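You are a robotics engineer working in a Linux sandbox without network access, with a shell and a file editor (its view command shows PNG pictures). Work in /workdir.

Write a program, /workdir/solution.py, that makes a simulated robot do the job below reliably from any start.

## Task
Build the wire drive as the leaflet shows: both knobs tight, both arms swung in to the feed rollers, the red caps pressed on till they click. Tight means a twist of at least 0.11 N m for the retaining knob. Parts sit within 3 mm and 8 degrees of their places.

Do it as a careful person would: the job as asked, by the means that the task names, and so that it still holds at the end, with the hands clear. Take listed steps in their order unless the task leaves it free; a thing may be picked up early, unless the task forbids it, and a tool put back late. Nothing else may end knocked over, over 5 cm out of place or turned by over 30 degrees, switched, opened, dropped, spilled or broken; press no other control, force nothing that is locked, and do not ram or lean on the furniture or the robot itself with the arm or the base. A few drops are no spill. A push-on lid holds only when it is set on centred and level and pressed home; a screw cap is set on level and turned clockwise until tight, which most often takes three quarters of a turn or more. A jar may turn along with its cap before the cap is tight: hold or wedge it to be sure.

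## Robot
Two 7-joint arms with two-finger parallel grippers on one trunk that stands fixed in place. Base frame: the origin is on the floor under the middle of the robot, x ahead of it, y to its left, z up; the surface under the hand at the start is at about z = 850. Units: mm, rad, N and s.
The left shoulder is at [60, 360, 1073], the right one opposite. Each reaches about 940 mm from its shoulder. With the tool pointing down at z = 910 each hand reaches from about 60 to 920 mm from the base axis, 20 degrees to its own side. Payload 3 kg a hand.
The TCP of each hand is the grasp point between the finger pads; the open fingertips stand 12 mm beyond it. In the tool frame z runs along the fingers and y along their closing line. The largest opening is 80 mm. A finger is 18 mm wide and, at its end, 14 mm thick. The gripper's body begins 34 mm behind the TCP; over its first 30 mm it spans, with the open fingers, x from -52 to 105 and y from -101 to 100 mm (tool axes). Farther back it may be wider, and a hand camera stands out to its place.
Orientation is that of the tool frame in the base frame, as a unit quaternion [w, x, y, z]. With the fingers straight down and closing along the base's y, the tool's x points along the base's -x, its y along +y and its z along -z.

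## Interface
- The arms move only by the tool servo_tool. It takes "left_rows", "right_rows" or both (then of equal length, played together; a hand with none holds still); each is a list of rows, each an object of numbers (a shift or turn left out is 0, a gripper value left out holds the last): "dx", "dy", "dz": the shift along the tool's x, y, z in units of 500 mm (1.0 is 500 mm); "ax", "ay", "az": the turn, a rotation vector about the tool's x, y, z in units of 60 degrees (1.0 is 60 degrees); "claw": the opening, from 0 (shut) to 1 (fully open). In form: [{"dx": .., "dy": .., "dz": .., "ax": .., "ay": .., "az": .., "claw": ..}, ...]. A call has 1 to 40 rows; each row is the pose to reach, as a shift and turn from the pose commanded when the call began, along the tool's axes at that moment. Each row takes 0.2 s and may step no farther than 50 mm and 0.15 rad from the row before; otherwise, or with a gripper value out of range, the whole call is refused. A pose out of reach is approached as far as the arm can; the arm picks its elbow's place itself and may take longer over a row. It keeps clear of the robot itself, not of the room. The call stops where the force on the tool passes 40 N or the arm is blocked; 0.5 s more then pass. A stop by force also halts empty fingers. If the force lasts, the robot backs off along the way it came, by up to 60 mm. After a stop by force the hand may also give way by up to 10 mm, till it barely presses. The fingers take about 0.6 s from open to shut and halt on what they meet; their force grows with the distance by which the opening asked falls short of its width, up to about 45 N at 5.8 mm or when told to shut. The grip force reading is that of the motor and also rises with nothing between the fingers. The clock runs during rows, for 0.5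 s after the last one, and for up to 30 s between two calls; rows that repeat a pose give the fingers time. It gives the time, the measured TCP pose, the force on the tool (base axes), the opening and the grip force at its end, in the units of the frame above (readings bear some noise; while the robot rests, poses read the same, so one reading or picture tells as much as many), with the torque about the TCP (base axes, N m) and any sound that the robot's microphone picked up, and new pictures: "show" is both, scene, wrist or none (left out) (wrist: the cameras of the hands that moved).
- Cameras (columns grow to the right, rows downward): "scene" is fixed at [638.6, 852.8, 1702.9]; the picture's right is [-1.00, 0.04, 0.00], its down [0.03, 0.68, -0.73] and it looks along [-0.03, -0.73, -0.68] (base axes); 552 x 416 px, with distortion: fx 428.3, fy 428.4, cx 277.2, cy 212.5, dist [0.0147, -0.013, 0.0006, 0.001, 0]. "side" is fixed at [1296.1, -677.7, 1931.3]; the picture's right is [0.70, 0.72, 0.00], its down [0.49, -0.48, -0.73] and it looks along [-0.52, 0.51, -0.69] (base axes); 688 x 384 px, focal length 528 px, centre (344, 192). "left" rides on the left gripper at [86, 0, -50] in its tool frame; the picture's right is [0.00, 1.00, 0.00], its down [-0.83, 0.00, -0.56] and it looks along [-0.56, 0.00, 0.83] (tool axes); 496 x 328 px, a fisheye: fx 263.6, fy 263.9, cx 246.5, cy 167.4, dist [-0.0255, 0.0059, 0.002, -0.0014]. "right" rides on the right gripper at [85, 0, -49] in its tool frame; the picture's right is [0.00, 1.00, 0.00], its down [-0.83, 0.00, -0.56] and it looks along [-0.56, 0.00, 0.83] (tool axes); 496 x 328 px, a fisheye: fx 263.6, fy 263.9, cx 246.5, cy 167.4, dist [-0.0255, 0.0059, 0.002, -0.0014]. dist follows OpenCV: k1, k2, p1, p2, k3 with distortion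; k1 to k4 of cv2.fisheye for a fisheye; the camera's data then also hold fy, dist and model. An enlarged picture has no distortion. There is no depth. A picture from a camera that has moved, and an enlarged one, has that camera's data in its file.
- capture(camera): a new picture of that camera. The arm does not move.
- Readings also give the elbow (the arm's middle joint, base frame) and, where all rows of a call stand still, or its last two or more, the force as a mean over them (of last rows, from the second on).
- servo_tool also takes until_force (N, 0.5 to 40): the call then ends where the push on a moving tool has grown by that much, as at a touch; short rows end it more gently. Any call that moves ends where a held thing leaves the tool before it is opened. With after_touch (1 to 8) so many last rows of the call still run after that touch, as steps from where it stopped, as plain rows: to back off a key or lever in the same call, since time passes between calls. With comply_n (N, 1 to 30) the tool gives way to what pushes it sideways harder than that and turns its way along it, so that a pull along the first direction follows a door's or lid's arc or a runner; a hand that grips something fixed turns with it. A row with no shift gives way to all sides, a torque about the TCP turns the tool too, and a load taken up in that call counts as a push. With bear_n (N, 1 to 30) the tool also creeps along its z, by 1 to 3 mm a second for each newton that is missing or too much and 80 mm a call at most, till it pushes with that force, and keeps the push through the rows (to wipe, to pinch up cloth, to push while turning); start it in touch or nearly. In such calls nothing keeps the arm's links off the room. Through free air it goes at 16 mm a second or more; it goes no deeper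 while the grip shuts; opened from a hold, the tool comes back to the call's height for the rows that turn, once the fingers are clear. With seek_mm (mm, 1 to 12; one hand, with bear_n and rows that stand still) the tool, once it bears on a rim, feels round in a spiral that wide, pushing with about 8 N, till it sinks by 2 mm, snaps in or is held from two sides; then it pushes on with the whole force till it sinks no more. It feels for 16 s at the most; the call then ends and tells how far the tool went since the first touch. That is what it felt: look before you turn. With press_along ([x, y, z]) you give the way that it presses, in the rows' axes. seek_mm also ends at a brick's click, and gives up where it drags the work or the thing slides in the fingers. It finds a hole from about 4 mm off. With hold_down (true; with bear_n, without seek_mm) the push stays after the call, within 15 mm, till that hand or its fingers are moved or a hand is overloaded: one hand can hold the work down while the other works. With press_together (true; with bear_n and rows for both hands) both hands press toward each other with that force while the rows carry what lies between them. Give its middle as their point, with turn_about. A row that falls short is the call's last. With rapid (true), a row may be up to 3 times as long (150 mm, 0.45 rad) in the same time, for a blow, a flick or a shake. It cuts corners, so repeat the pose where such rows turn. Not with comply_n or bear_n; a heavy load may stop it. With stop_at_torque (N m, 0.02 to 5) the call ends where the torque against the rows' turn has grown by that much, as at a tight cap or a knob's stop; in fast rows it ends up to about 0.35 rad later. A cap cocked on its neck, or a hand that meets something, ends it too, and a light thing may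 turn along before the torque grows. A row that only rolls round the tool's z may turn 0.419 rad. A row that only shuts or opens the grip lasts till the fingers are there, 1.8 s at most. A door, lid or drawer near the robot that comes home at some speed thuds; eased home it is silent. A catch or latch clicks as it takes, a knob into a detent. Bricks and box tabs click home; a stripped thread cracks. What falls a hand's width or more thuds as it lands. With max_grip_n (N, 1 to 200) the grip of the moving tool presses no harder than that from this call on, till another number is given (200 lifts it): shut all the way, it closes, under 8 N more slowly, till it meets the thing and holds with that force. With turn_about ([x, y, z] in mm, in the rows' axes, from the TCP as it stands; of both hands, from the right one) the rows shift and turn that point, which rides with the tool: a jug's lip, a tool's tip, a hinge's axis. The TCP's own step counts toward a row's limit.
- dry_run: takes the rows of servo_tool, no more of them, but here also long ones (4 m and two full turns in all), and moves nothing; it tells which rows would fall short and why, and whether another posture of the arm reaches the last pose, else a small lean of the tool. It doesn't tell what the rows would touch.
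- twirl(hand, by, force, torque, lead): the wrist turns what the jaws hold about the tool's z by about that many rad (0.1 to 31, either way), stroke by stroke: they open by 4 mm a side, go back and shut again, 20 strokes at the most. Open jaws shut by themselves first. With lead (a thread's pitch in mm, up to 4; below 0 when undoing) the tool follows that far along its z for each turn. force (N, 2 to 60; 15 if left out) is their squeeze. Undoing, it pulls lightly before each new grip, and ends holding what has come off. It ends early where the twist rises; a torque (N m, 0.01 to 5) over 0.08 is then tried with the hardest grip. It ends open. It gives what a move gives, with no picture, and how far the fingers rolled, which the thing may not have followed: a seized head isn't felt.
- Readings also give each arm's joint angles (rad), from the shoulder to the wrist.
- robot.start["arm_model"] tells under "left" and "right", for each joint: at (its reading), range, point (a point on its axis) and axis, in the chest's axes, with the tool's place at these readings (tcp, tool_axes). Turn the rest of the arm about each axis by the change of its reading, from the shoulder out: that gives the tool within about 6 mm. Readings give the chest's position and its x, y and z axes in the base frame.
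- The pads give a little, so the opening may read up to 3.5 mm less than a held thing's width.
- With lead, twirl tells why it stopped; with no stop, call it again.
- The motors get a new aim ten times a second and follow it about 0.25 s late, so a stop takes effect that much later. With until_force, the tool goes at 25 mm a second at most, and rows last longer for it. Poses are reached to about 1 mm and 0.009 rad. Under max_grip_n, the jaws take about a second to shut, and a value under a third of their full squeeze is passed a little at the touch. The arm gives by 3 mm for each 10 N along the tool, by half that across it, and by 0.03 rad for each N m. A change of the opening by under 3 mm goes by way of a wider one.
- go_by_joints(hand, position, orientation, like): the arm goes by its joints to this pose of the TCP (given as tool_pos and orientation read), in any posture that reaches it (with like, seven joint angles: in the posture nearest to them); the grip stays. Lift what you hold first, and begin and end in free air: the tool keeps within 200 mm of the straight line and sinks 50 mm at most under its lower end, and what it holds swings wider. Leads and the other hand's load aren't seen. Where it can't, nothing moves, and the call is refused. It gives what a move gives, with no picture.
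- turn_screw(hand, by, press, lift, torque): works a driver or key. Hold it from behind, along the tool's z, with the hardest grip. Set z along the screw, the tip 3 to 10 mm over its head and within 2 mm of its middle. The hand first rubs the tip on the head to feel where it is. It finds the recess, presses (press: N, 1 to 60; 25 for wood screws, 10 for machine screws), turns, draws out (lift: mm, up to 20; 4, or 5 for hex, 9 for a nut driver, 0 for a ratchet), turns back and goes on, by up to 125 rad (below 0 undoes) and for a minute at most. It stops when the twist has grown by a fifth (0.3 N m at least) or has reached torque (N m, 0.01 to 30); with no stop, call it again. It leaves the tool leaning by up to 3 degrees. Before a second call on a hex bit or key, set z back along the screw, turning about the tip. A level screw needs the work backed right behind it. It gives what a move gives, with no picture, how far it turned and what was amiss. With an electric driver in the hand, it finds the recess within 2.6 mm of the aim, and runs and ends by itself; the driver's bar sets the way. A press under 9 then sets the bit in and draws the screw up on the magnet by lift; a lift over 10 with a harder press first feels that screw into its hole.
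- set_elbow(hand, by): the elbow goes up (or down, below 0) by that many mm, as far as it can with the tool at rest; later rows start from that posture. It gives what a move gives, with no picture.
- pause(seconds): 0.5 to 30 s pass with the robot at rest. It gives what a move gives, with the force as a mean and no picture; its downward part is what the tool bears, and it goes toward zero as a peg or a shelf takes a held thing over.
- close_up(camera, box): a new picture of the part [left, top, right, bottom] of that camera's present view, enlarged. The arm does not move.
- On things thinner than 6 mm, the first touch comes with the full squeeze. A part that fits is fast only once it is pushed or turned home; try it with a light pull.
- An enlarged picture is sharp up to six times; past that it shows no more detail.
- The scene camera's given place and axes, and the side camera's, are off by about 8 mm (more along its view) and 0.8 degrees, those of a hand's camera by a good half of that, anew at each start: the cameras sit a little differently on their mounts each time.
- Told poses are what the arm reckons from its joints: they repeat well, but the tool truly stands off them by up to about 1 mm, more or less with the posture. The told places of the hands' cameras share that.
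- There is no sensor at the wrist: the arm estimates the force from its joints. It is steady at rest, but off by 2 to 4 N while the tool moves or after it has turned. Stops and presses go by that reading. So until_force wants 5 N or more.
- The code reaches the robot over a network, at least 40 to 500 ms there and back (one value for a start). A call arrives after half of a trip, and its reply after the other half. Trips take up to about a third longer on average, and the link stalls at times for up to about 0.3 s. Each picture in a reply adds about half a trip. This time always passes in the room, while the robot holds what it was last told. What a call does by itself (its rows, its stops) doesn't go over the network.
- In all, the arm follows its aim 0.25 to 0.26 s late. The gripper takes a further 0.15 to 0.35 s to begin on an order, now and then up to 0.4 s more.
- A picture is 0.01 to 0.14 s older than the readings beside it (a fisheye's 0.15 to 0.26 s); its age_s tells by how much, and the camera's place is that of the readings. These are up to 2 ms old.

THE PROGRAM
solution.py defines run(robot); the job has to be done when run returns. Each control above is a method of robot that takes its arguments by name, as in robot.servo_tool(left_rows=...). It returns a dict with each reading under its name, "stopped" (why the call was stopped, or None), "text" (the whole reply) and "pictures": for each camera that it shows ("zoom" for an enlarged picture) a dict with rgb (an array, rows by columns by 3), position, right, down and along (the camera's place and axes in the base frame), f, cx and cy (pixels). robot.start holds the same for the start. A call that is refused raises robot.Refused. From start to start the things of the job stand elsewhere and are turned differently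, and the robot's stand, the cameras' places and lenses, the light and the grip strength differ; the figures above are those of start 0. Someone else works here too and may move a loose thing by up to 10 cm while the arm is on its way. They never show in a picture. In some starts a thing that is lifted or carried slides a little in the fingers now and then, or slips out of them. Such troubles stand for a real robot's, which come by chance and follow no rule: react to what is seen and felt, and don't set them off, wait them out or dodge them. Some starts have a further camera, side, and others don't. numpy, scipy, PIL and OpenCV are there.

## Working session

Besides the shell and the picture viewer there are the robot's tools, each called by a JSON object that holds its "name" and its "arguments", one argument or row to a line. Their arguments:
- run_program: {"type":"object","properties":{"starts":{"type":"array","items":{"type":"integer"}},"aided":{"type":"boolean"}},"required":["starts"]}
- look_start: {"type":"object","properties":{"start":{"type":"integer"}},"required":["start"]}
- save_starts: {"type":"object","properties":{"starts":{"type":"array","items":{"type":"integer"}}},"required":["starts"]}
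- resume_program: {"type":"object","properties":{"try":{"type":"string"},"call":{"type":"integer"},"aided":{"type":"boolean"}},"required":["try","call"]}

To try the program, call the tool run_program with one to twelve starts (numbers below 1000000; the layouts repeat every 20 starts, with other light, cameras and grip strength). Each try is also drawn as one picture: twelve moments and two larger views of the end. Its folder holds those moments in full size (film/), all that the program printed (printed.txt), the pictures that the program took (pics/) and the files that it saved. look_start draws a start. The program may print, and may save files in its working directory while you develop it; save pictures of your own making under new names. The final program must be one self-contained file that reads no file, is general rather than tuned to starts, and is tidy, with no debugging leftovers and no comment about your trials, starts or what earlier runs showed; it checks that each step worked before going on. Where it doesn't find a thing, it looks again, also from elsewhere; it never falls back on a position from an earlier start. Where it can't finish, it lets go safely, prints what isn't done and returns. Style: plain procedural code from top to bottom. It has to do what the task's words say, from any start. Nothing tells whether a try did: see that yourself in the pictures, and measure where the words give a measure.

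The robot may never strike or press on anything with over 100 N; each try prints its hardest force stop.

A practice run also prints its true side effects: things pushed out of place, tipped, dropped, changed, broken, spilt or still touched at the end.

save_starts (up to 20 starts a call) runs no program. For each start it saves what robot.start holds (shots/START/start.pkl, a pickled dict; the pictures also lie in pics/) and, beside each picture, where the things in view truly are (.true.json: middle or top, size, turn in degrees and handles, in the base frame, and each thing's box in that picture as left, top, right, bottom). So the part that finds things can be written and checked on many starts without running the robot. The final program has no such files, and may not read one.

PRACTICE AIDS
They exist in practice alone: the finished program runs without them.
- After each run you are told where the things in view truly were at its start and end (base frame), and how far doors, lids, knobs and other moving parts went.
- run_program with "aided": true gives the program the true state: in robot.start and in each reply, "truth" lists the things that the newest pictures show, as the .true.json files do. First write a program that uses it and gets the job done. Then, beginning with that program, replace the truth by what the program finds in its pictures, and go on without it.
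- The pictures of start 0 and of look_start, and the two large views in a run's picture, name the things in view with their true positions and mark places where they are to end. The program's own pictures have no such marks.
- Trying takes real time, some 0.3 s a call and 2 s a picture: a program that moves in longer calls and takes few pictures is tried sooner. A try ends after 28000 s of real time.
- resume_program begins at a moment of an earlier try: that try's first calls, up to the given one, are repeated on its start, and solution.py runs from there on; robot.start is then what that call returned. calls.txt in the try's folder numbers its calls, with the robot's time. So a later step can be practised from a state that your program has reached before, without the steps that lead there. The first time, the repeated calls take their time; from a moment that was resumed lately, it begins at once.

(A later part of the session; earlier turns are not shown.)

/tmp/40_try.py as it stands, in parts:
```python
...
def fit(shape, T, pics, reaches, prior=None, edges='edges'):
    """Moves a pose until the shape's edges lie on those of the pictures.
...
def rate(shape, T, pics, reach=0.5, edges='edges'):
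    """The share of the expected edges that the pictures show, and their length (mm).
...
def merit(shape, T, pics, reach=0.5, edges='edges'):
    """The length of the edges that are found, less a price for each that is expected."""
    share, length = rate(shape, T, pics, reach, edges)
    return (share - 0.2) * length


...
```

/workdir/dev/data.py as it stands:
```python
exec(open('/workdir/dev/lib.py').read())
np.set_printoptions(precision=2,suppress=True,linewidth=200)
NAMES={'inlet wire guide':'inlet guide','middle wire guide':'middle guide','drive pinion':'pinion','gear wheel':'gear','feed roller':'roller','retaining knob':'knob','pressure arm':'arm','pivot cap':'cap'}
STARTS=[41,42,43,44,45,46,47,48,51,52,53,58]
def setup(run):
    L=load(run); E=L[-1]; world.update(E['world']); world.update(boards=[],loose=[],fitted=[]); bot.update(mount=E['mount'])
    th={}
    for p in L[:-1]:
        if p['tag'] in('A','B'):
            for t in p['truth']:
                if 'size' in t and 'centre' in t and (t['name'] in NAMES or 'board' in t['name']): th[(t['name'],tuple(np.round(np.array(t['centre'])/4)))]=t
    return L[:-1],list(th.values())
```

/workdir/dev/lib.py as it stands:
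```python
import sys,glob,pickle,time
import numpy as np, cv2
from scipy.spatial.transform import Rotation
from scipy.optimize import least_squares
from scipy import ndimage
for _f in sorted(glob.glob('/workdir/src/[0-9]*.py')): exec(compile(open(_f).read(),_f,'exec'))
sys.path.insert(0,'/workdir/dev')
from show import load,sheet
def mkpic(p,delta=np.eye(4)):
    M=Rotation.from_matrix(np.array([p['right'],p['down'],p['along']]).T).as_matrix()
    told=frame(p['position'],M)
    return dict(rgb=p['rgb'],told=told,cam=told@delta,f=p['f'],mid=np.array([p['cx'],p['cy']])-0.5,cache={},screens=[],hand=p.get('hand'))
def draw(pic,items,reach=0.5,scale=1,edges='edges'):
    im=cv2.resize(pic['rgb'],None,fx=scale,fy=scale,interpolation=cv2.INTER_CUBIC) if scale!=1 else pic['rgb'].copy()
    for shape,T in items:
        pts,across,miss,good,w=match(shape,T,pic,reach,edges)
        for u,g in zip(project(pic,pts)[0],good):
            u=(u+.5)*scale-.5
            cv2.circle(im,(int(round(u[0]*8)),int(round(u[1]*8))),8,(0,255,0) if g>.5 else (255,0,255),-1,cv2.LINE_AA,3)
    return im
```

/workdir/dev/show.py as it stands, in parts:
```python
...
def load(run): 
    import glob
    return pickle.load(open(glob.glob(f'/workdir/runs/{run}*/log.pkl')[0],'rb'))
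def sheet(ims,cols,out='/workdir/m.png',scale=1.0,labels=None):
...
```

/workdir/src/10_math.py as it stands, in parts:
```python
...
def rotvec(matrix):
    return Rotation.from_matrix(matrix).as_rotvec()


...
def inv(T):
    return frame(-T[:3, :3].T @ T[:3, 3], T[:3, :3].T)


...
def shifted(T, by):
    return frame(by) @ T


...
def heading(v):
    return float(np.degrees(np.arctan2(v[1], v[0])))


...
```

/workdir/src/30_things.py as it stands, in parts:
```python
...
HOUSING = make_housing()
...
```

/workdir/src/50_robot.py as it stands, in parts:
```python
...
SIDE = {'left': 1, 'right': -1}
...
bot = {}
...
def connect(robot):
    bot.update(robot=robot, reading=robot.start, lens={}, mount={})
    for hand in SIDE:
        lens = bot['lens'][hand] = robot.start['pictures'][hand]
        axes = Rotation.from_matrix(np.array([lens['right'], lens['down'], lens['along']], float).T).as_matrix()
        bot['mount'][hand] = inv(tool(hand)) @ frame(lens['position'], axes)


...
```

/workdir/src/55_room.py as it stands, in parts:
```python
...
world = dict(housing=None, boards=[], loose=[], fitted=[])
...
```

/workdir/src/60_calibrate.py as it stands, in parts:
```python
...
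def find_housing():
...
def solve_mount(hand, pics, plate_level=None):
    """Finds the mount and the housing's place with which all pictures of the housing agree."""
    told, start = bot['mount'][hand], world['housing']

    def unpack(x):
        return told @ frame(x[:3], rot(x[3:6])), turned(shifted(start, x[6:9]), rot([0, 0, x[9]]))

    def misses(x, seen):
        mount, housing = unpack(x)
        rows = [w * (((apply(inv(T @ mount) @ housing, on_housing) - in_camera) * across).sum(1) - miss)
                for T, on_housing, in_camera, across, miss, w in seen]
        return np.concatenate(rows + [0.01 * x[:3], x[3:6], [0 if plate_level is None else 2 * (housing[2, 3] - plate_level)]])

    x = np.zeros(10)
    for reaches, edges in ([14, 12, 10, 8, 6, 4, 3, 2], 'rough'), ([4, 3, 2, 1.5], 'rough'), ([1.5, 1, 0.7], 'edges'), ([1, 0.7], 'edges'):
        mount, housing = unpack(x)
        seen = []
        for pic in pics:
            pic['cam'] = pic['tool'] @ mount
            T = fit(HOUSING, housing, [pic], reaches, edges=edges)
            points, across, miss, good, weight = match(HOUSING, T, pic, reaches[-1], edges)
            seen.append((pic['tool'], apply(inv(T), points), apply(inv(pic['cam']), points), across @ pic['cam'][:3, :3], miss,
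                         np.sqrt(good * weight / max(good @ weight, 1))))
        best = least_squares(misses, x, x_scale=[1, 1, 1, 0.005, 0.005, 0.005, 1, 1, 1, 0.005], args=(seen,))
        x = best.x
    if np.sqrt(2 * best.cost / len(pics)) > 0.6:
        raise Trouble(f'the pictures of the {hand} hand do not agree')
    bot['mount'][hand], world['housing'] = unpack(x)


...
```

{"name": "run_program", "arguments": {
  "starts": [61,62,63,64,66,67,68,69,70,71,72,73],
  "aided": true
}}

```text
start 61: the program ran to its end; ended at 353 s after 187 calls; force stops 0; side effects: none; picture: runs/016_start61/film.png
truly, at the start (base frame, mm): middle wire guide middle [581.0, -258.0, 865.0], turned 102.0 degrees; inlet wire guide middle [534.0, 306.0, 881.0], turned 103.0 degrees; drive pinion middle [472.0, 319.0, 869.0], turned -1.0 degrees; gear wheel middle [433.0, 19.0, 855.0], turned -29.0 degrees; feed roller middle [451.0, -159.0, 856.0], turned 49.0 degrees; pressure arm middle [638.0, 302.0, 878.0], turned 125.0 degrees; gear wheel middle [451.0, 228.0, 868.0], turned 19.0 degrees; feed roller middle [599.0, -496.0, 872.0], turned 149.0 degrees; pressure arm middle [665.0, -411.0, 878.0], turned -44.0 degrees; retaining knob middle [546.0, -430.0, 875.0], turned -90.0 degrees; pivot cap middle [611.0, 73.0, 858.0], turned -45.0 degrees; retaining knob middle [574.0, -366.0, 875.0], turned 145.0 degrees; pivot cap middle [444.0, -423.0, 860.0], turned -89.0 degrees; wire drive housing middle [575.0, -90.0, 890.0], turned -90.0 degrees; roller board middle [586.0, -400.0, 858.0], turned -91.0 degrees; gear board middle [589.0, 236.0, 858.0], turned -74.0 degrees
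truly, at the end (base frame, mm): middle wire guide middle [581.0, -258.0, 865.0], turned 102.0 degrees; inlet wire guide middle [534.0, 306.0, 881.0], turned 103.0 degrees; drive pinion middle [472.0, 319.0, 869.0], turned -1.0 degrees; gear wheel middle [433.0, 19.0, 855.0], turned -29.0 degrees; feed roller middle [451.0, -159.0, 856.0], turned 49.0 degrees; pressure arm middle [638.0, 302.0, 878.0], turned 125.0 degrees; gear wheel middle [451.0, 228.0, 868.0], turned 19.0 degrees; feed roller middle [599.0, -496.0, 872.0], turned 149.0 degrees; pressure arm middle [665.0, -411.0, 878.0], turned -44.0 degrees; retaining knob middle [546.0, -430.0, 875.0], turned -90.0 degrees; pivot cap middle [611.0, 73.0, 858.0], turned -45.0 degrees; retaining knob middle [574.0, -366.0, 875.0], turned 145.0 degrees; pivot cap middle [444.0, -423.0, 860.0], turned -89.0 degrees; gear board middle [589.0, 236.0, 858.0], turned -74.0 degrees; roller board middle [586.0, -400.0, 858.0], turned -91.0 degrees; wire drive housing middle [575.0, -90.0, 890.0], turned -90.0 degrees
truly, parts that move: axis carriage slides from 0 (shut) to 1300 (open) mm: 0 at the start, 0 to 0 on the way, 0 at the end

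start 62: the simulator could not run this start; take another

start 63: the simulator could not run this start; take another

start 64: the simulator could not run this start; take another

start 66: the program ran to its end; ended at 321 s after 191 calls; force stops 0; side effects: none; picture: runs/016_start66/film.png
truly, at the start (base frame, mm): middle wire guide middle [503.0, -240.0, 863.0], turned -103.0 degrees; inlet wire guide middle [536.0, 145.0, 865.0], turned -145.0 degrees; drive pinion middle [543.0, 1.0, 860.0], turned -97.0 degrees; gear wheel middle [562.0, 226.0, 869.0], turned 83.0 degrees; feed roller middle [643.0, -409.0, 865.0], turned 105.0 degrees; pressure arm middle [634.0, 398.0, 878.0], turned -116.0 degrees; gear wheel middle [768.0, 327.0, 871.0], turned -48.0 degrees; feed roller middle [549.0, -147.0, 856.0], turned -57.0 degrees; pressure arm middle [661.0, -240.0, 878.0], turned 142.0 degrees; retaining knob middle [613.0, -161.0, 859.0], turned 31.0 degrees; pivot cap middle [768.0, 232.0, 858.0], turned 117.0 degrees; retaining knob middle [712.0, -439.0, 859.0], turned 28.0 degrees; pivot cap middle [725.0, -314.0, 874.0], turned 159.0 degrees; gear board middle [676.0, 339.0, 858.0], turned -86.0 degrees; roller board middle [675.0, -295.0, 858.0], turned -90.0 degrees; wire drive housing middle [675.0, 10.0, 890.0], turned -90.0 degrees
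truly, at the end (base frame, mm): middle wire guide middle [503.0, -240.0, 863.0], turned -103.0 degrees; inlet wire guide middle [536.0, 145.0, 865.0], turned -145.0 degrees; drive pinion middle [543.0, 1.0, 860.0], turned -97.0 degrees; gear wheel middle [562.0, 226.0, 869.0], turned 83.0 degrees; feed roller middle [643.0, -409.0, 865.0], turned 105.0 degrees; pressure arm middle [634.0, 398.0, 878.0], turned -116.0 degrees; gear wheel middle [768.0, 327.0, 871.0], turned -48.0 degrees; feed roller middle [549.0, -147.0, 856.0], turned -57.0 degrees; pressure arm middle [661.0, -240.0, 878.0], turned 142.0 degrees; retaining knob middle [613.0, -161.0, 859.0], turned 31.0 degrees; pivot cap middle [768.0, 232.0, 858.0], turned 117.0 degrees; retaining knob middle [712.0, -439.0, 859.0], turned 28.0 degrees; pivot cap middle [725.0, -314.0, 874.0], turned 159.0 degrees; gear board middle [676.0, 339.0, 858.0], turned -86.0 degrees; emergency stop knob middle [440.0, 633.0, 932.0], slid to 0.0 (shut 0.0, open 7.0); wire drive housing middle [675.0, 10.0, 890.0], turned -90.0 degrees
truly, parts that move: emergency stop knob slides from 0 (shut) to 7 (open) mm: 0 at the start, 0 to 0 on the way, 0 at the end; axis far button slides from 0 (shut) to 4 (open) mm: -0 at the start, -0 to -0 on the way, -0 at the end; axis carriage slides from 0 (shut) to 1300 (open) mm: 0 at the start, 0 to 0 on the way, 0 at the end

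start 67: the simulator could not run this start; take another

start 68: the program ran to its end; ended at 277 s after 181 calls; force stops 0; side effects: none; picture: runs/016_start68/film.png
truly, at the start (base frame, mm): middle wire guide middle [713.0, -112.0, 865.0], turned -21.0 degrees; inlet wire guide middle [588.0, 385.0, 881.0], turned -176.0 degrees; drive pinion middle [578.0, 230.0, 860.0], turned -59.0 degrees; gear wheel middle [650.0, 250.0, 868.0], turned -38.0 degrees; feed roller middle [643.0, -352.0, 867.0], turned 7.0 degrees; pressure arm middle [669.0, 371.0, 878.0], turned 61.0 degrees; gear wheel middle [720.0, 277.0, 871.0], turned 11.0 degrees; feed roller middle [577.0, -146.0, 872.0], turned 16.0 degrees; pressure arm middle [758.0, -210.0, 878.0], turned 167.0 degrees; retaining knob middle [535.0, -362.0, 864.0], turned 160.0 degrees; pivot cap middle [688.0, 483.0, 858.0], turned 115.0 degrees; retaining knob middle [722.0, -362.0, 859.0], turned 81.0 degrees; pivot cap middle [549.0, -295.0, 874.0], turned -21.0 degrees; roller board middle [675.0, -245.0, 858.0], turned -90.0 degrees; wire drive housing middle [675.0, 60.0, 890.0], turned -90.0 degrees; steel test strip middle [630.0, -490.0, 853.0], turned -87.0 degrees
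truly, at the end (base frame, mm): middle wire guide middle [713.0, -112.0, 865.0], turned -21.0 degrees; inlet wire guide middle [588.0, 385.0, 881.0], turned -176.0 degrees; drive pinion middle [578.0, 230.0, 860.0], turned -59.0 degrees; gear wheel middle [650.0, 250.0, 868.0], turned -38.0 degrees; feed roller middle [643.0, -352.0, 867.0], turned 7.0 degrees; pressure arm middle [669.0, 371.0, 878.0], turned 61.0 degrees; gear wheel middle [720.0, 277.0, 871.0], turned 11.0 degrees; feed roller middle [577.0, -146.0, 872.0], turned 16.0 degrees; pressure arm middle [758.0, -210.0, 878.0], turned 167.0 degrees; retaining knob middle [535.0, -362.0, 864.0], turned 160.0 degrees; pivot cap middle [688.0, 483.0, 858.0], turned 115.0 degrees; retaining knob middle [722.0, -362.0, 859.0], turned 81.0 degrees; pivot cap middle [549.0, -295.0, 874.0], turned -21.0 degrees; gear board middle [703.0, 356.0, 858.0], turned -89.0 degrees; emergency stop knob middle [440.0, 684.0, 932.0], slid to 0.0 (shut 0.0, open 7.0); axis carriage middle [961.0, 730.0, 1021.0], slid to 0.0 (shut 0.0, open 1300.0)
truly, parts that move: emergency stop knob slides from 0 (shut) to 7 (open) mm: 0 at the start, 0 to 0 on the way, 0 at the end; axis far button slides from 0 (shut) to 4 (open) mm: -0 at the start, -0 to -0 on the way, -0 at the end; axis carriage slides from 0 (shut) to 1300 (open) mm: 0 at the start, 0 to 0 on the way, 0 at the end

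start 69: the program ran to its end; ended at 316 s after 178 calls; force stops 0; side effects: none; picture: runs/016_start69/film.png
truly, at the start (base frame, mm): middle wire guide middle [638.0, -483.0, 863.0], turned -178.0 degrees; inlet wire guide middle [554.0, 284.0, 881.0], turned -153.0 degrees; drive pinion middle [721.0, 350.0, 876.0], turned -135.0 degrees; gear wheel middle [530.0, 344.0, 864.0], turned 94.0 degrees; feed roller middle [673.0, -361.0, 872.0], turned 41.0 degrees; pressure arm middle [618.0, 140.0, 862.0], turned 9.0 degrees; gear wheel middle [623.0, 338.0, 871.0], turned 59.0 degrees; feed roller middle [551.0, -107.0, 856.0], turned -63.0 degrees; pressure arm middle [726.0, -275.0, 878.0], turned 74.0 degrees; retaining knob middle [610.0, -207.0, 859.0], turned 111.0 degrees; pivot cap middle [759.0, 248.0, 874.0], turned 165.0 degrees; retaining knob middle [535.0, -461.0, 859.0], turned -169.0 degrees; pivot cap middle [498.0, -400.0, 858.0], turned 63.0 degrees; roller board middle [675.0, -345.0, 858.0], turned -90.0 degrees; wire drive housing middle [675.0, -40.0, 890.0], turned -90.0 degrees; gear board middle [675.0, 265.0, 858.0], turned -90.0 degrees
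truly, at the end (base frame, mm): middle wire guide middle [638.0, -483.0, 863.0], turned -178.0 degrees; inlet wire guide middle [554.0, 284.0, 881.0], turned -153.0 degrees; drive pinion middle [721.0, 350.0, 876.0], turned -135.0 degrees; gear wheel middle [530.0, 344.0, 864.0], turned 94.0 degrees; feed roller middle [673.0, -361.0, 872.0], turned 41.0 degrees; pressure arm middle [618.0, 140.0, 862.0], turned 9.0 degrees; gear wheel middle [623.0, 338.0, 871.0], turned 59.0 degrees; feed roller middle [551.0, -107.0, 856.0], turned -63.0 degrees; pressure arm middle [726.0, -275.0, 878.0], turned 74.0 degrees; retaining knob middle [610.0, -207.0, 859.0], turned 111.0 degrees; pivot cap middle [759.0, 248.0, 874.0], turned 165.0 degrees; retaining knob middle [535.0, -461.0, 859.0], turned -169.0 degrees; pivot cap middle [498.0, -400.0, 858.0], turned 63.0 degrees; gear board middle [675.0, 265.0, 858.0], turned -90.0 degrees; emergency stop knob middle [440.0, 584.0, 932.0], slid to 0.0 (shut 0.0, open 7.0); axis carriage middle [961.0, 630.0, 1021.0], slid to 0.0 (shut 0.0, open 1300.0)
truly, parts that move: emergency stop knob slides from 0 (shut) to 7 (open) mm: 0 at the start, 0 to 0 on the way, 0 at the end; axis far button slides from 0 (shut) to 4 (open) mm: -0 at the start, -0 to -0 on the way, -0 at the end; axis home button slides from 0 (shut) to 4 (open) mm: -0 at the start, -0 to -0 on the way, -0 at the end; axis carriage slides from 0 (shut) to 1300 (open) mm: 0 at the start, 0 to 0 on the way, 0 at the end

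start 70: the program ran to its end; ended at 280 s after 181 calls; force stops 0; side effects: none; picture: runs/016_start70/film.png
truly, at the start (base frame, mm): middle wire guide middle [631.0, -374.0, 881.0], turned 106.0 degrees; inlet wire guide middle [660.0, 268.0, 881.0], turned -13.0 degrees; drive pinion middle [597.0, 147.0, 870.0], turned -161.0 degrees; gear wheel middle [536.0, 337.0, 871.0], turned -34.0 degrees; feed roller middle [553.0, -93.0, 856.0], turned -71.0 degrees; pressure arm middle [707.0, 322.0, 878.0], turned -79.0 degrees; gear wheel middle [633.0, 387.0, 863.0], turned 24.0 degrees; feed roller middle [655.0, -468.0, 864.0], turned 111.0 degrees; pressure arm middle [750.0, -351.0, 878.0], turned -18.0 degrees; retaining knob middle [700.0, -269.0, 875.0], turned -110.0 degrees; pivot cap middle [665.0, 190.0, 874.0], turned -27.0 degrees; retaining knob middle [584.0, -409.0, 875.0], turned -95.0 degrees; pivot cap middle [760.0, -223.0, 858.0], turned -174.0 degrees; roller board middle [684.0, -352.0, 858.0], turned -95.0 degrees; wire drive housing middle [675.0, -40.0, 890.0], turned -90.0 degrees; gear board middle [631.0, 267.0, 858.0], turned -79.0 degrees
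truly, at the end (base frame, mm): middle wire guide middle [631.0, -374.0, 881.0], turned 106.0 degrees; inlet wire guide middle [660.0, 268.0, 881.0], turned -13.0 degrees; drive pinion middle [597.0, 147.0, 870.0], turned -161.0 degrees; gear wheel middle [536.0, 337.0, 871.0], turned -34.0 degrees; feed roller middle [553.0, -93.0, 856.0], turned -71.0 degrees; pressure arm middle [707.0, 322.0, 878.0], turned -79.0 degrees; gear wheel middle [633.0, 387.0, 863.0], turned 24.0 degrees; feed roller middle [655.0, -468.0, 864.0], turned 111.0 degrees; pressure arm middle [750.0, -351.0, 878.0], turned -18.0 degrees; retaining knob middle [700.0, -269.0, 875.0], turned -110.0 degrees; pivot cap middle [665.0, 190.0, 874.0], turned -27.0 degrees; retaining knob middle [584.0, -409.0, 875.0], turned -95.0 degrees; pivot cap middle [760.0, -223.0, 858.0], turned -174.0 degrees; gear board middle [631.0, 267.0, 858.0], turned -79.0 degrees; emergency stop knob middle [440.0, 583.0, 932.0], slid to 0.0 (shut 0.0, open 7.0); axis far button middle [385.0, 662.0, 910.0], slid to -0.0 (shut 0.0, open 4.0)
truly, parts that move: emergency stop knob slides from 0 (shut) to 7 (open) mm: 0 at the start, 0 to 0 on the way, 0 at the end; axis far button slides from 0 (shut) to 4 (open) mm: -0 at the start, -0 to -0 on the way, -0 at the end; axis carriage slides from 0 (shut) to 1300 (open) mm: 0 at the start, 0 to 0 on the way, 0 at the end

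start 71: the program ran to its end; ended at 336 s after 185 calls; force stops 0; side effects: none; picture: runs/016_start71/film.png
truly, at the start (base frame, mm): middle wire guide middle [772.0, -531.0, 858.0], turned 146.0 degrees; inlet wire guide middle [655.0, 84.0, 863.0], turned 167.0 degrees; drive pinion middle [610.0, 94.0, 860.0], turned 126.0 degrees; gear wheel middle [700.0, 339.0, 855.0], turned 39.0 degrees; feed roller middle [553.0, -381.0, 872.0], turned -174.0 degrees; pressure arm middle [671.0, 188.0, 878.0], turned -174.0 degrees; gear wheel middle [555.0, 15.0, 855.0], turned 83.0 degrees; feed roller middle [705.0, -458.0, 872.0], turned 80.0 degrees; pressure arm middle [736.0, -277.0, 870.0], turned 24.0 degrees; retaining knob middle [544.0, -223.0, 859.0], turned 12.0 degrees; pivot cap middle [671.0, 239.0, 874.0], turned 119.0 degrees; retaining knob middle [520.0, -472.0, 864.0], turned 95.0 degrees; pivot cap middle [664.0, -343.0, 874.0], turned -72.0 degrees; roller board middle [675.0, -395.0, 858.0], turned -90.0 degrees; gear board middle [681.0, 217.0, 858.0], turned -93.0 degrees; wire drive housing middle [675.0, -90.0, 890.0], turned -90.0 degrees
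truly, at the end (base frame, mm): middle wire guide middle [772.0, -531.0, 858.0], turned 146.0 degrees; inlet wire guide middle [655.0, 84.0, 863.0], turned 167.0 degrees; drive pinion middle [610.0, 94.0, 860.0], turned 126.0 degrees; gear wheel middle [700.0, 339.0, 855.0], turned 39.0 degrees; feed roller middle [553.0, -381.0, 872.0], turned -174.0 degrees; pressure arm middle [671.0, 188.0, 878.0], turned -174.0 degrees; gear wheel middle [555.0, 15.0, 855.0], turned 83.0 degrees; feed roller middle [705.0, -458.0, 872.0], turned 80.0 degrees; pressure arm middle [736.0, -277.0, 870.0], turned 24.0 degrees; retaining knob middle [544.0, -223.0, 859.0], turned 12.0 degrees; pivot cap middle [671.0, 239.0, 874.0], turned 119.0 degrees; retaining knob middle [520.0, -472.0, 864.0], turned 95.0 degrees; pivot cap middle [664.0, -343.0, 874.0], turned -72.0 degrees; gear board middle [681.0, 217.0, 858.0], turned -93.0 degrees; emergency stop knob middle [440.0, 533.0, 932.0], slid to 0.0 (shut 0.0, open 7.0); axis carriage middle [961.0, 580.0, 1021.0], slid to 0.0 (shut 0.0, open 1300.0)
truly, parts that move: emergency stop knob slides from 0 (shut) to 7 (open) mm: 0 at the start, 0 to 0 on the way, 0 at the end; axis carriage slides from 0 (shut) to 1300 (open) mm: 0 at the start, 0 to 0 on the way, 0 at the end

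start 72: the program ran to its end; ended at 30 s after 15 calls; force stops 0; side effects: none; picture: runs/016_start72/film.png
truly, at the start (base frame, mm): middle wire guide middle [640.0, -326.0, 858.0], turned 22.0 degrees; inlet wire guide middle [644.0, 308.0, 868.0], turned 101.0 degrees; drive pinion middle [712.0, 290.0, 860.0], turned -86.0 degrees; gear wheel middle [705.0, 537.0, 855.0], turned 100.0 degrees; feed roller middle [560.0, -89.0, 868.0], turned 138.0 degrees; pressure arm middle [673.0, 414.0, 878.0], turned 75.0 degrees; gear wheel middle [580.0, 523.0, 866.0], turned 104.0 degrees; feed roller middle [547.0, 53.0, 856.0], turned -138.0 degrees; pressure arm middle [760.0, -177.0, 878.0], turned 80.0 degrees; retaining knob middle [704.0, -50.0, 859.0], turned 144.0 degrees; pivot cap middle [769.0, 317.0, 874.0], turned -54.0 degrees; retaining knob middle [601.0, -175.0, 875.0], turned 25.0 degrees; pivot cap middle [739.0, -249.0, 874.0], turned 59.0 degrees; roller board middle [675.0, -195.0, 858.0], turned -90.0 degrees; wire drive housing middle [675.0, 110.0, 890.0], turned -90.0 degrees; gear board middle [675.0, 415.0, 858.0], turned -90.0 degrees
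truly, at the end (base frame, mm): middle wire guide middle [640.0, -326.0, 858.0], turned 22.0 degrees; inlet wire guide middle [644.0, 308.0, 868.0], turned 101.0 degrees; drive pinion middle [712.0, 290.0, 860.0], turned -86.0 degrees; gear wheel middle [705.0, 537.0, 855.0], turned 100.0 degrees; feed roller middle [560.0, -89.0, 868.0], turned 138.0 degrees; pressure arm middle [673.0, 414.0, 878.0], turned 75.0 degrees; gear wheel middle [580.0, 523.0, 866.0], turned 104.0 degrees; feed roller middle [547.0, 53.0, 856.0], turned -138.0 degrees; pressure arm middle [760.0, -177.0, 878.0], turned 80.0 degrees; retaining knob middle [704.0, -50.0, 859.0], turned 144.0 degrees; pivot cap middle [769.0, 317.0, 874.0], turned -54.0 degrees; retaining knob middle [601.0, -175.0, 875.0], turned 25.0 degrees; pivot cap middle [739.0, -249.0, 874.0], turned 59.0 degrees; wire drive housing middle [675.0, 110.0, 890.0], turned -90.0 degrees; gear board middle [675.0, 415.0, 858.0], turned -90.0 degrees; knurled fixture pin middle [900.0, 150.0, 859.0], turned -90.0 degrees
Traceback (most recent call last):
  File "solution.py", line 1173, in run
    for h in SIDE: calibrate(h)
                   ~~~~~~~~~^^^
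  File "solution.py", line 937, in calibrate
    solve_mount(hand, pics)
    ~~~~~~~~~~~^^^^^^^^^^^^
  File "solution.py", line 923, in solve_mount
    raise Trouble(f'the pictures of the {hand} hand do not agree')
<run_path>.Trouble: the pictures of the left hand do not agree

start 73: the program ran to its end; ended at 287 s after 189 calls; force stops 0; side effects: none; picture: runs/016_start73/film.png
truly, at the start (base frame, mm): middle wire guide middle [659.0, -232.0, 881.0], turned 58.0 degrees; inlet wire guide middle [570.0, 243.0, 881.0], turned -154.0 degrees; drive pinion middle [483.0, 110.0, 860.0], turned -107.0 degrees; gear wheel middle [669.0, 212.0, 867.0], turned -125.0 degrees; feed roller middle [647.0, -334.0, 872.0], turned -15.0 degrees; pressure arm middle [665.0, 388.0, 878.0], turned 48.0 degrees; gear wheel middle [586.0, 311.0, 871.0], turned -161.0 degrees; feed roller middle [600.0, -151.0, 856.0], turned -5.0 degrees; pressure arm middle [720.0, -423.0, 871.0], turned 125.0 degrees; retaining knob middle [484.0, -65.0, 859.0], turned 6.0 degrees; pivot cap middle [479.0, 412.0, 860.0], turned 174.0 degrees; retaining knob middle [657.0, -446.0, 859.0], turned -80.0 degrees; pivot cap middle [654.0, -148.0, 858.0], turned 116.0 degrees; roller board middle [625.0, -295.0, 858.0], turned -90.0 degrees; hollow metal block middle [892.0, -109.0, 906.0], turned -90.0 degrees; wire drive housing middle [625.0, 10.0, 890.0], turned -90.0 degrees
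truly, at the end (base frame, mm): middle wire guide middle [659.0, -232.0, 881.0], turned 58.0 degrees; inlet wire guide middle [570.0, 243.0, 881.0], turned -154.0 degrees; drive pinion middle [483.0, 110.0, 860.0], turned -107.0 degrees; gear wheel middle [669.0, 212.0, 867.0], turned -125.0 degrees; feed roller middle [647.0, -334.0, 872.0], turned -15.0 degrees; pressure arm middle [665.0, 388.0, 878.0], turned 48.0 degrees; gear wheel middle [586.0, 311.0, 871.0], turned -161.0 degrees; feed roller middle [600.0, -151.0, 856.0], turned -5.0 degrees; pressure arm middle [720.0, -423.0, 871.0], turned 125.0 degrees; retaining knob middle [484.0, -65.0, 859.0], turned 6.0 degrees; pivot cap middle [479.0, 412.0, 860.0], turned 174.0 degrees; retaining knob middle [657.0, -446.0, 859.0], turned -80.0 degrees; pivot cap middle [654.0, -148.0, 858.0], turned 116.0 degrees; gear board middle [598.0, 309.0, 858.0], turned -81.0 degrees; emergency stop knob middle [390.0, 633.0, 932.0], slid to 0.0 (shut 0.0, open 7.0); axis far button middle [335.0, 712.0, 910.0], slid to -0.0 (shut 0.0, open 4.0)
truly, parts that move: emergency stop knob slides from 0 (shut) to 7 (open) mm: 0 at the start, 0 to 0 on the way, 0 at the end; axis far button slides from 0 (shut) to 4 (open) mm: -0 at the start, -0 to -0 on the way, -0 at the end; axis carriage slides from 0 (shut) to 1300 (open) mm: 0 at the start, 0 to 0 on the way, 0 at the end
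```

```bash
cd /workdir && export OMP_NUM_THREADS=1 OPENBLAS_NUM_THREADS=1; python - <<'E'
exec(open('/workdir/dev/data.py').read())
L=load('016_start72'); E=L[-1]; world.update(E['world']); print(E['world']['housing'][:3,3],heading(E['world']['housing'][:3,0]))
P=[p for p in L if p['tag']=='H']; ims=[draw(L[0],[(HOUSING,world['housing'])],2,1,'rough')]
for p in P:
    T=fit(HOUSING,world['housing'],[p],[14,12,10,8,6,4,3,2],edges='rough'); print(T[:3,3],np.degrees(rotvec(T[:3,:3])),rate(HOUSING,T,[p],1.5,'rough'))
    ims.append(draw(p,[(HOUSING,T)],2,1,'rough'))
sheet(ims,4)
E
```

```text
[653.85 124.08 898.14] -0.4404237187721734
[658.31 117.76 896.06] [-4.06 -1.1  -2.76] (0.4831297831358444, 916.7479870161196)
[661.31 112.39 888.83] [ 1.66 -1.93 -2.47] (0.7175657186060216, 1097.1619658598838)
[658.92 120.75 890.12] [-1.49 -0.34 -3.2 ] (0.7373431182691113, 1202.2148364505101)
[666.98 117.61 894.8 ] [ 2.46  0.78 -2.11] (0.40269703406134894, 1004.2720313227135)
[664.02 112.04 889.2 ] [ 1.42  0.29 -3.49] (0.7407579310273326, 1213.8192463787539)
[661.25 114.4  904.43] [ 5.11 -2.08 -1.51] (0.36606037905549005, 1062.629571240324)
```

View /workdir/m.png

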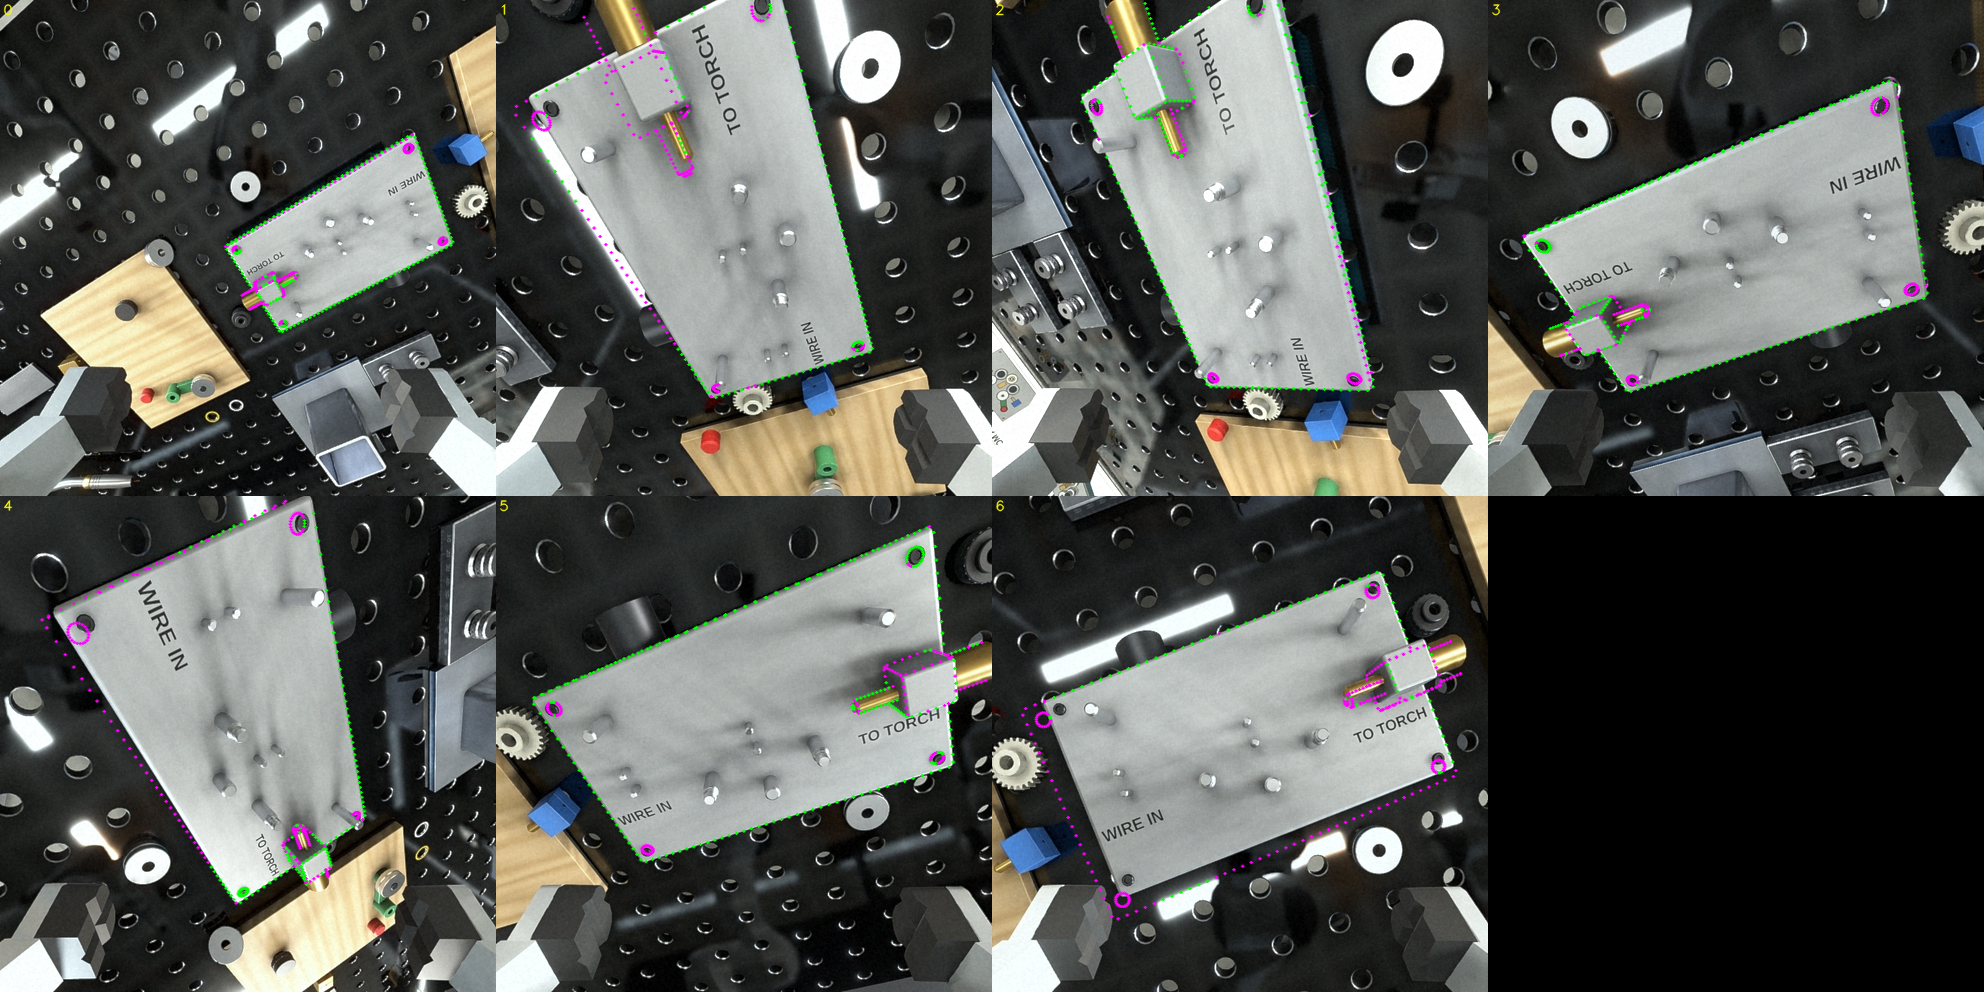

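```bash
cd /workdir && export OMP_NUM_THREADS=1 OPENBLAS_NUM_THREADS=1; python - <<'E'
s=open('src/60_calibrate.py').read()
s=s.replace('''    for reaches, edges in ([14, 12, 10, 8, 6, 4, 3, 2], 'rough'), ([4, 3, 2, 1.5], 'rough'), ([1.5, 1, 0.7], 'edges'), ([1, 0.7], 'edges'):
''','''    for reaches, edges, spread in (([14, 12, 10, 8, 6, 4, 3, 2], 'rough', (-12, 0, 12)), ([6, 4, 3, 2, 1.5], 'rough', (0,)),
                                   ([1.5, 1, 0.7], 'edges', (0,)), ([1, 0.7], 'edges', (0,))):
''')
s=s.replace('''            T = fit(HOUSING, housing, [pic], reaches, edges=edges)
            points,''','''            fits = [fit(HOUSING, shifted(housing, [dx, dy, 0]), [pic], reaches, edges=edges) for dx in spread for dy in spread]
            T = max(fits, key=lambda T: merit(HOUSING, T, [pic], reaches[-1], edges))
            points,''')
s=s.replace("x_scale=[1, 1, 1, 0.005, 0.005, 0.005, 1, 1, 1, 0.005], args=(seen,))","x_scale=[1, 1, 1, 0.005, 0.005, 0.005, 1, 1, 1, 0.005], args=(seen,))")
open('src/60_calibrate.py','w').write(s)
E
cat > dev/cal.py <<'E'
exec(open('/workdir/dev/data.py').read())
for run in sys.argv[1:]:
    L=load(run); E=L[-1]; st=E['start']
    class R: start=st
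    connect(R); pic=dict(L[0],cache={}); spot=pic['point']; pic['cam']=pic['tool']@bot['mount']['left']
    def look(*a,**k): return pic
    find_housing(); t0=time.time()
    for h in SIDE:
        P=[p for p in L if p['tag']=='H' and p['hand']==h]
        if P:
            try: solve_mount(h,P); d=inv(E['mount'][h])@bot['mount'][h]; print(run,h,world['housing'][:3,3],d[:3,3],np.degrees(rotvec(d[:3,:3])),[round(rate(HOUSING,world['housing'],[dict(p,cam=p['tool']@bot['mount'][h])],.7)[0],2) for p in P],round(time.time()-t0))
            except Trouble as e: print(run,e)
E
python dev/cal.py 016_start72 016_start61 016_start66 016_start69 013_start44
```

```text
016_start72 left [661.92 116.88 899.72] [-3.65  5.4   5.19] [-0.82  0.26  0.13] [0.56, 0.49, 0.58, 0.39, 0.48, 0.65] 3
016_start61 left [561.32 -83.37 899.89] [ 0.   -0.19  0.37] [-0.01 -0.    0.01] [0.54, 0.39, 0.47, 0.52, 0.56, 0.63] 3
016_start61 right [561.97 -83.64 899.28] [-0.18 -0.25  0.76] [ 0.02  0.03 -0.01] [0.65, 0.51, 0.56, 0.46, 0.57, 0.62] 6
016_start66 left [661.87  16.92 900.01] [0.24 0.   0.44] [ 0.03 -0.06  0.07] [0.6, 0.52, 0.51, 0.44, 0.51, 0.6] 3
016_start66 right [661.55  16.08 900.25] [-0.05 -0.02  0.06] [ 0.    0.01 -0.  ] [0.56, 0.5, 0.58, 0.41, 0.5, 0.62] 7
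016_start69 left [661.88 -32.64 898.6 ] [ 0.39 -0.45  1.4 ] [ 0.01 -0.1   0.13] [0.59, 0.52, 0.58, 0.54, 0.46, 0.62] 3
016_start69 right [661.82 -32.82 899.29] [-0.36 -0.56  1.63] [ 0.02  0.06 -0.02] [0.54, 0.44, 0.55, 0.39, 0.56, 0.63] 6
013_start44 left [562.    67.2  900.27] [ 0.2  -0.06  0.27] [ 0.   -0.05  0.04] [0.57, 0.47, 0.62, 0.46, 0.5, 0.59] 3
013_start44 right [561.84  66.67 898.07] [-0.96 -0.83  2.16] [ 0.01  0.23 -0.33] [0.46, 0.43, 0.51, 0.45, 0.58, 0.57] 6
```

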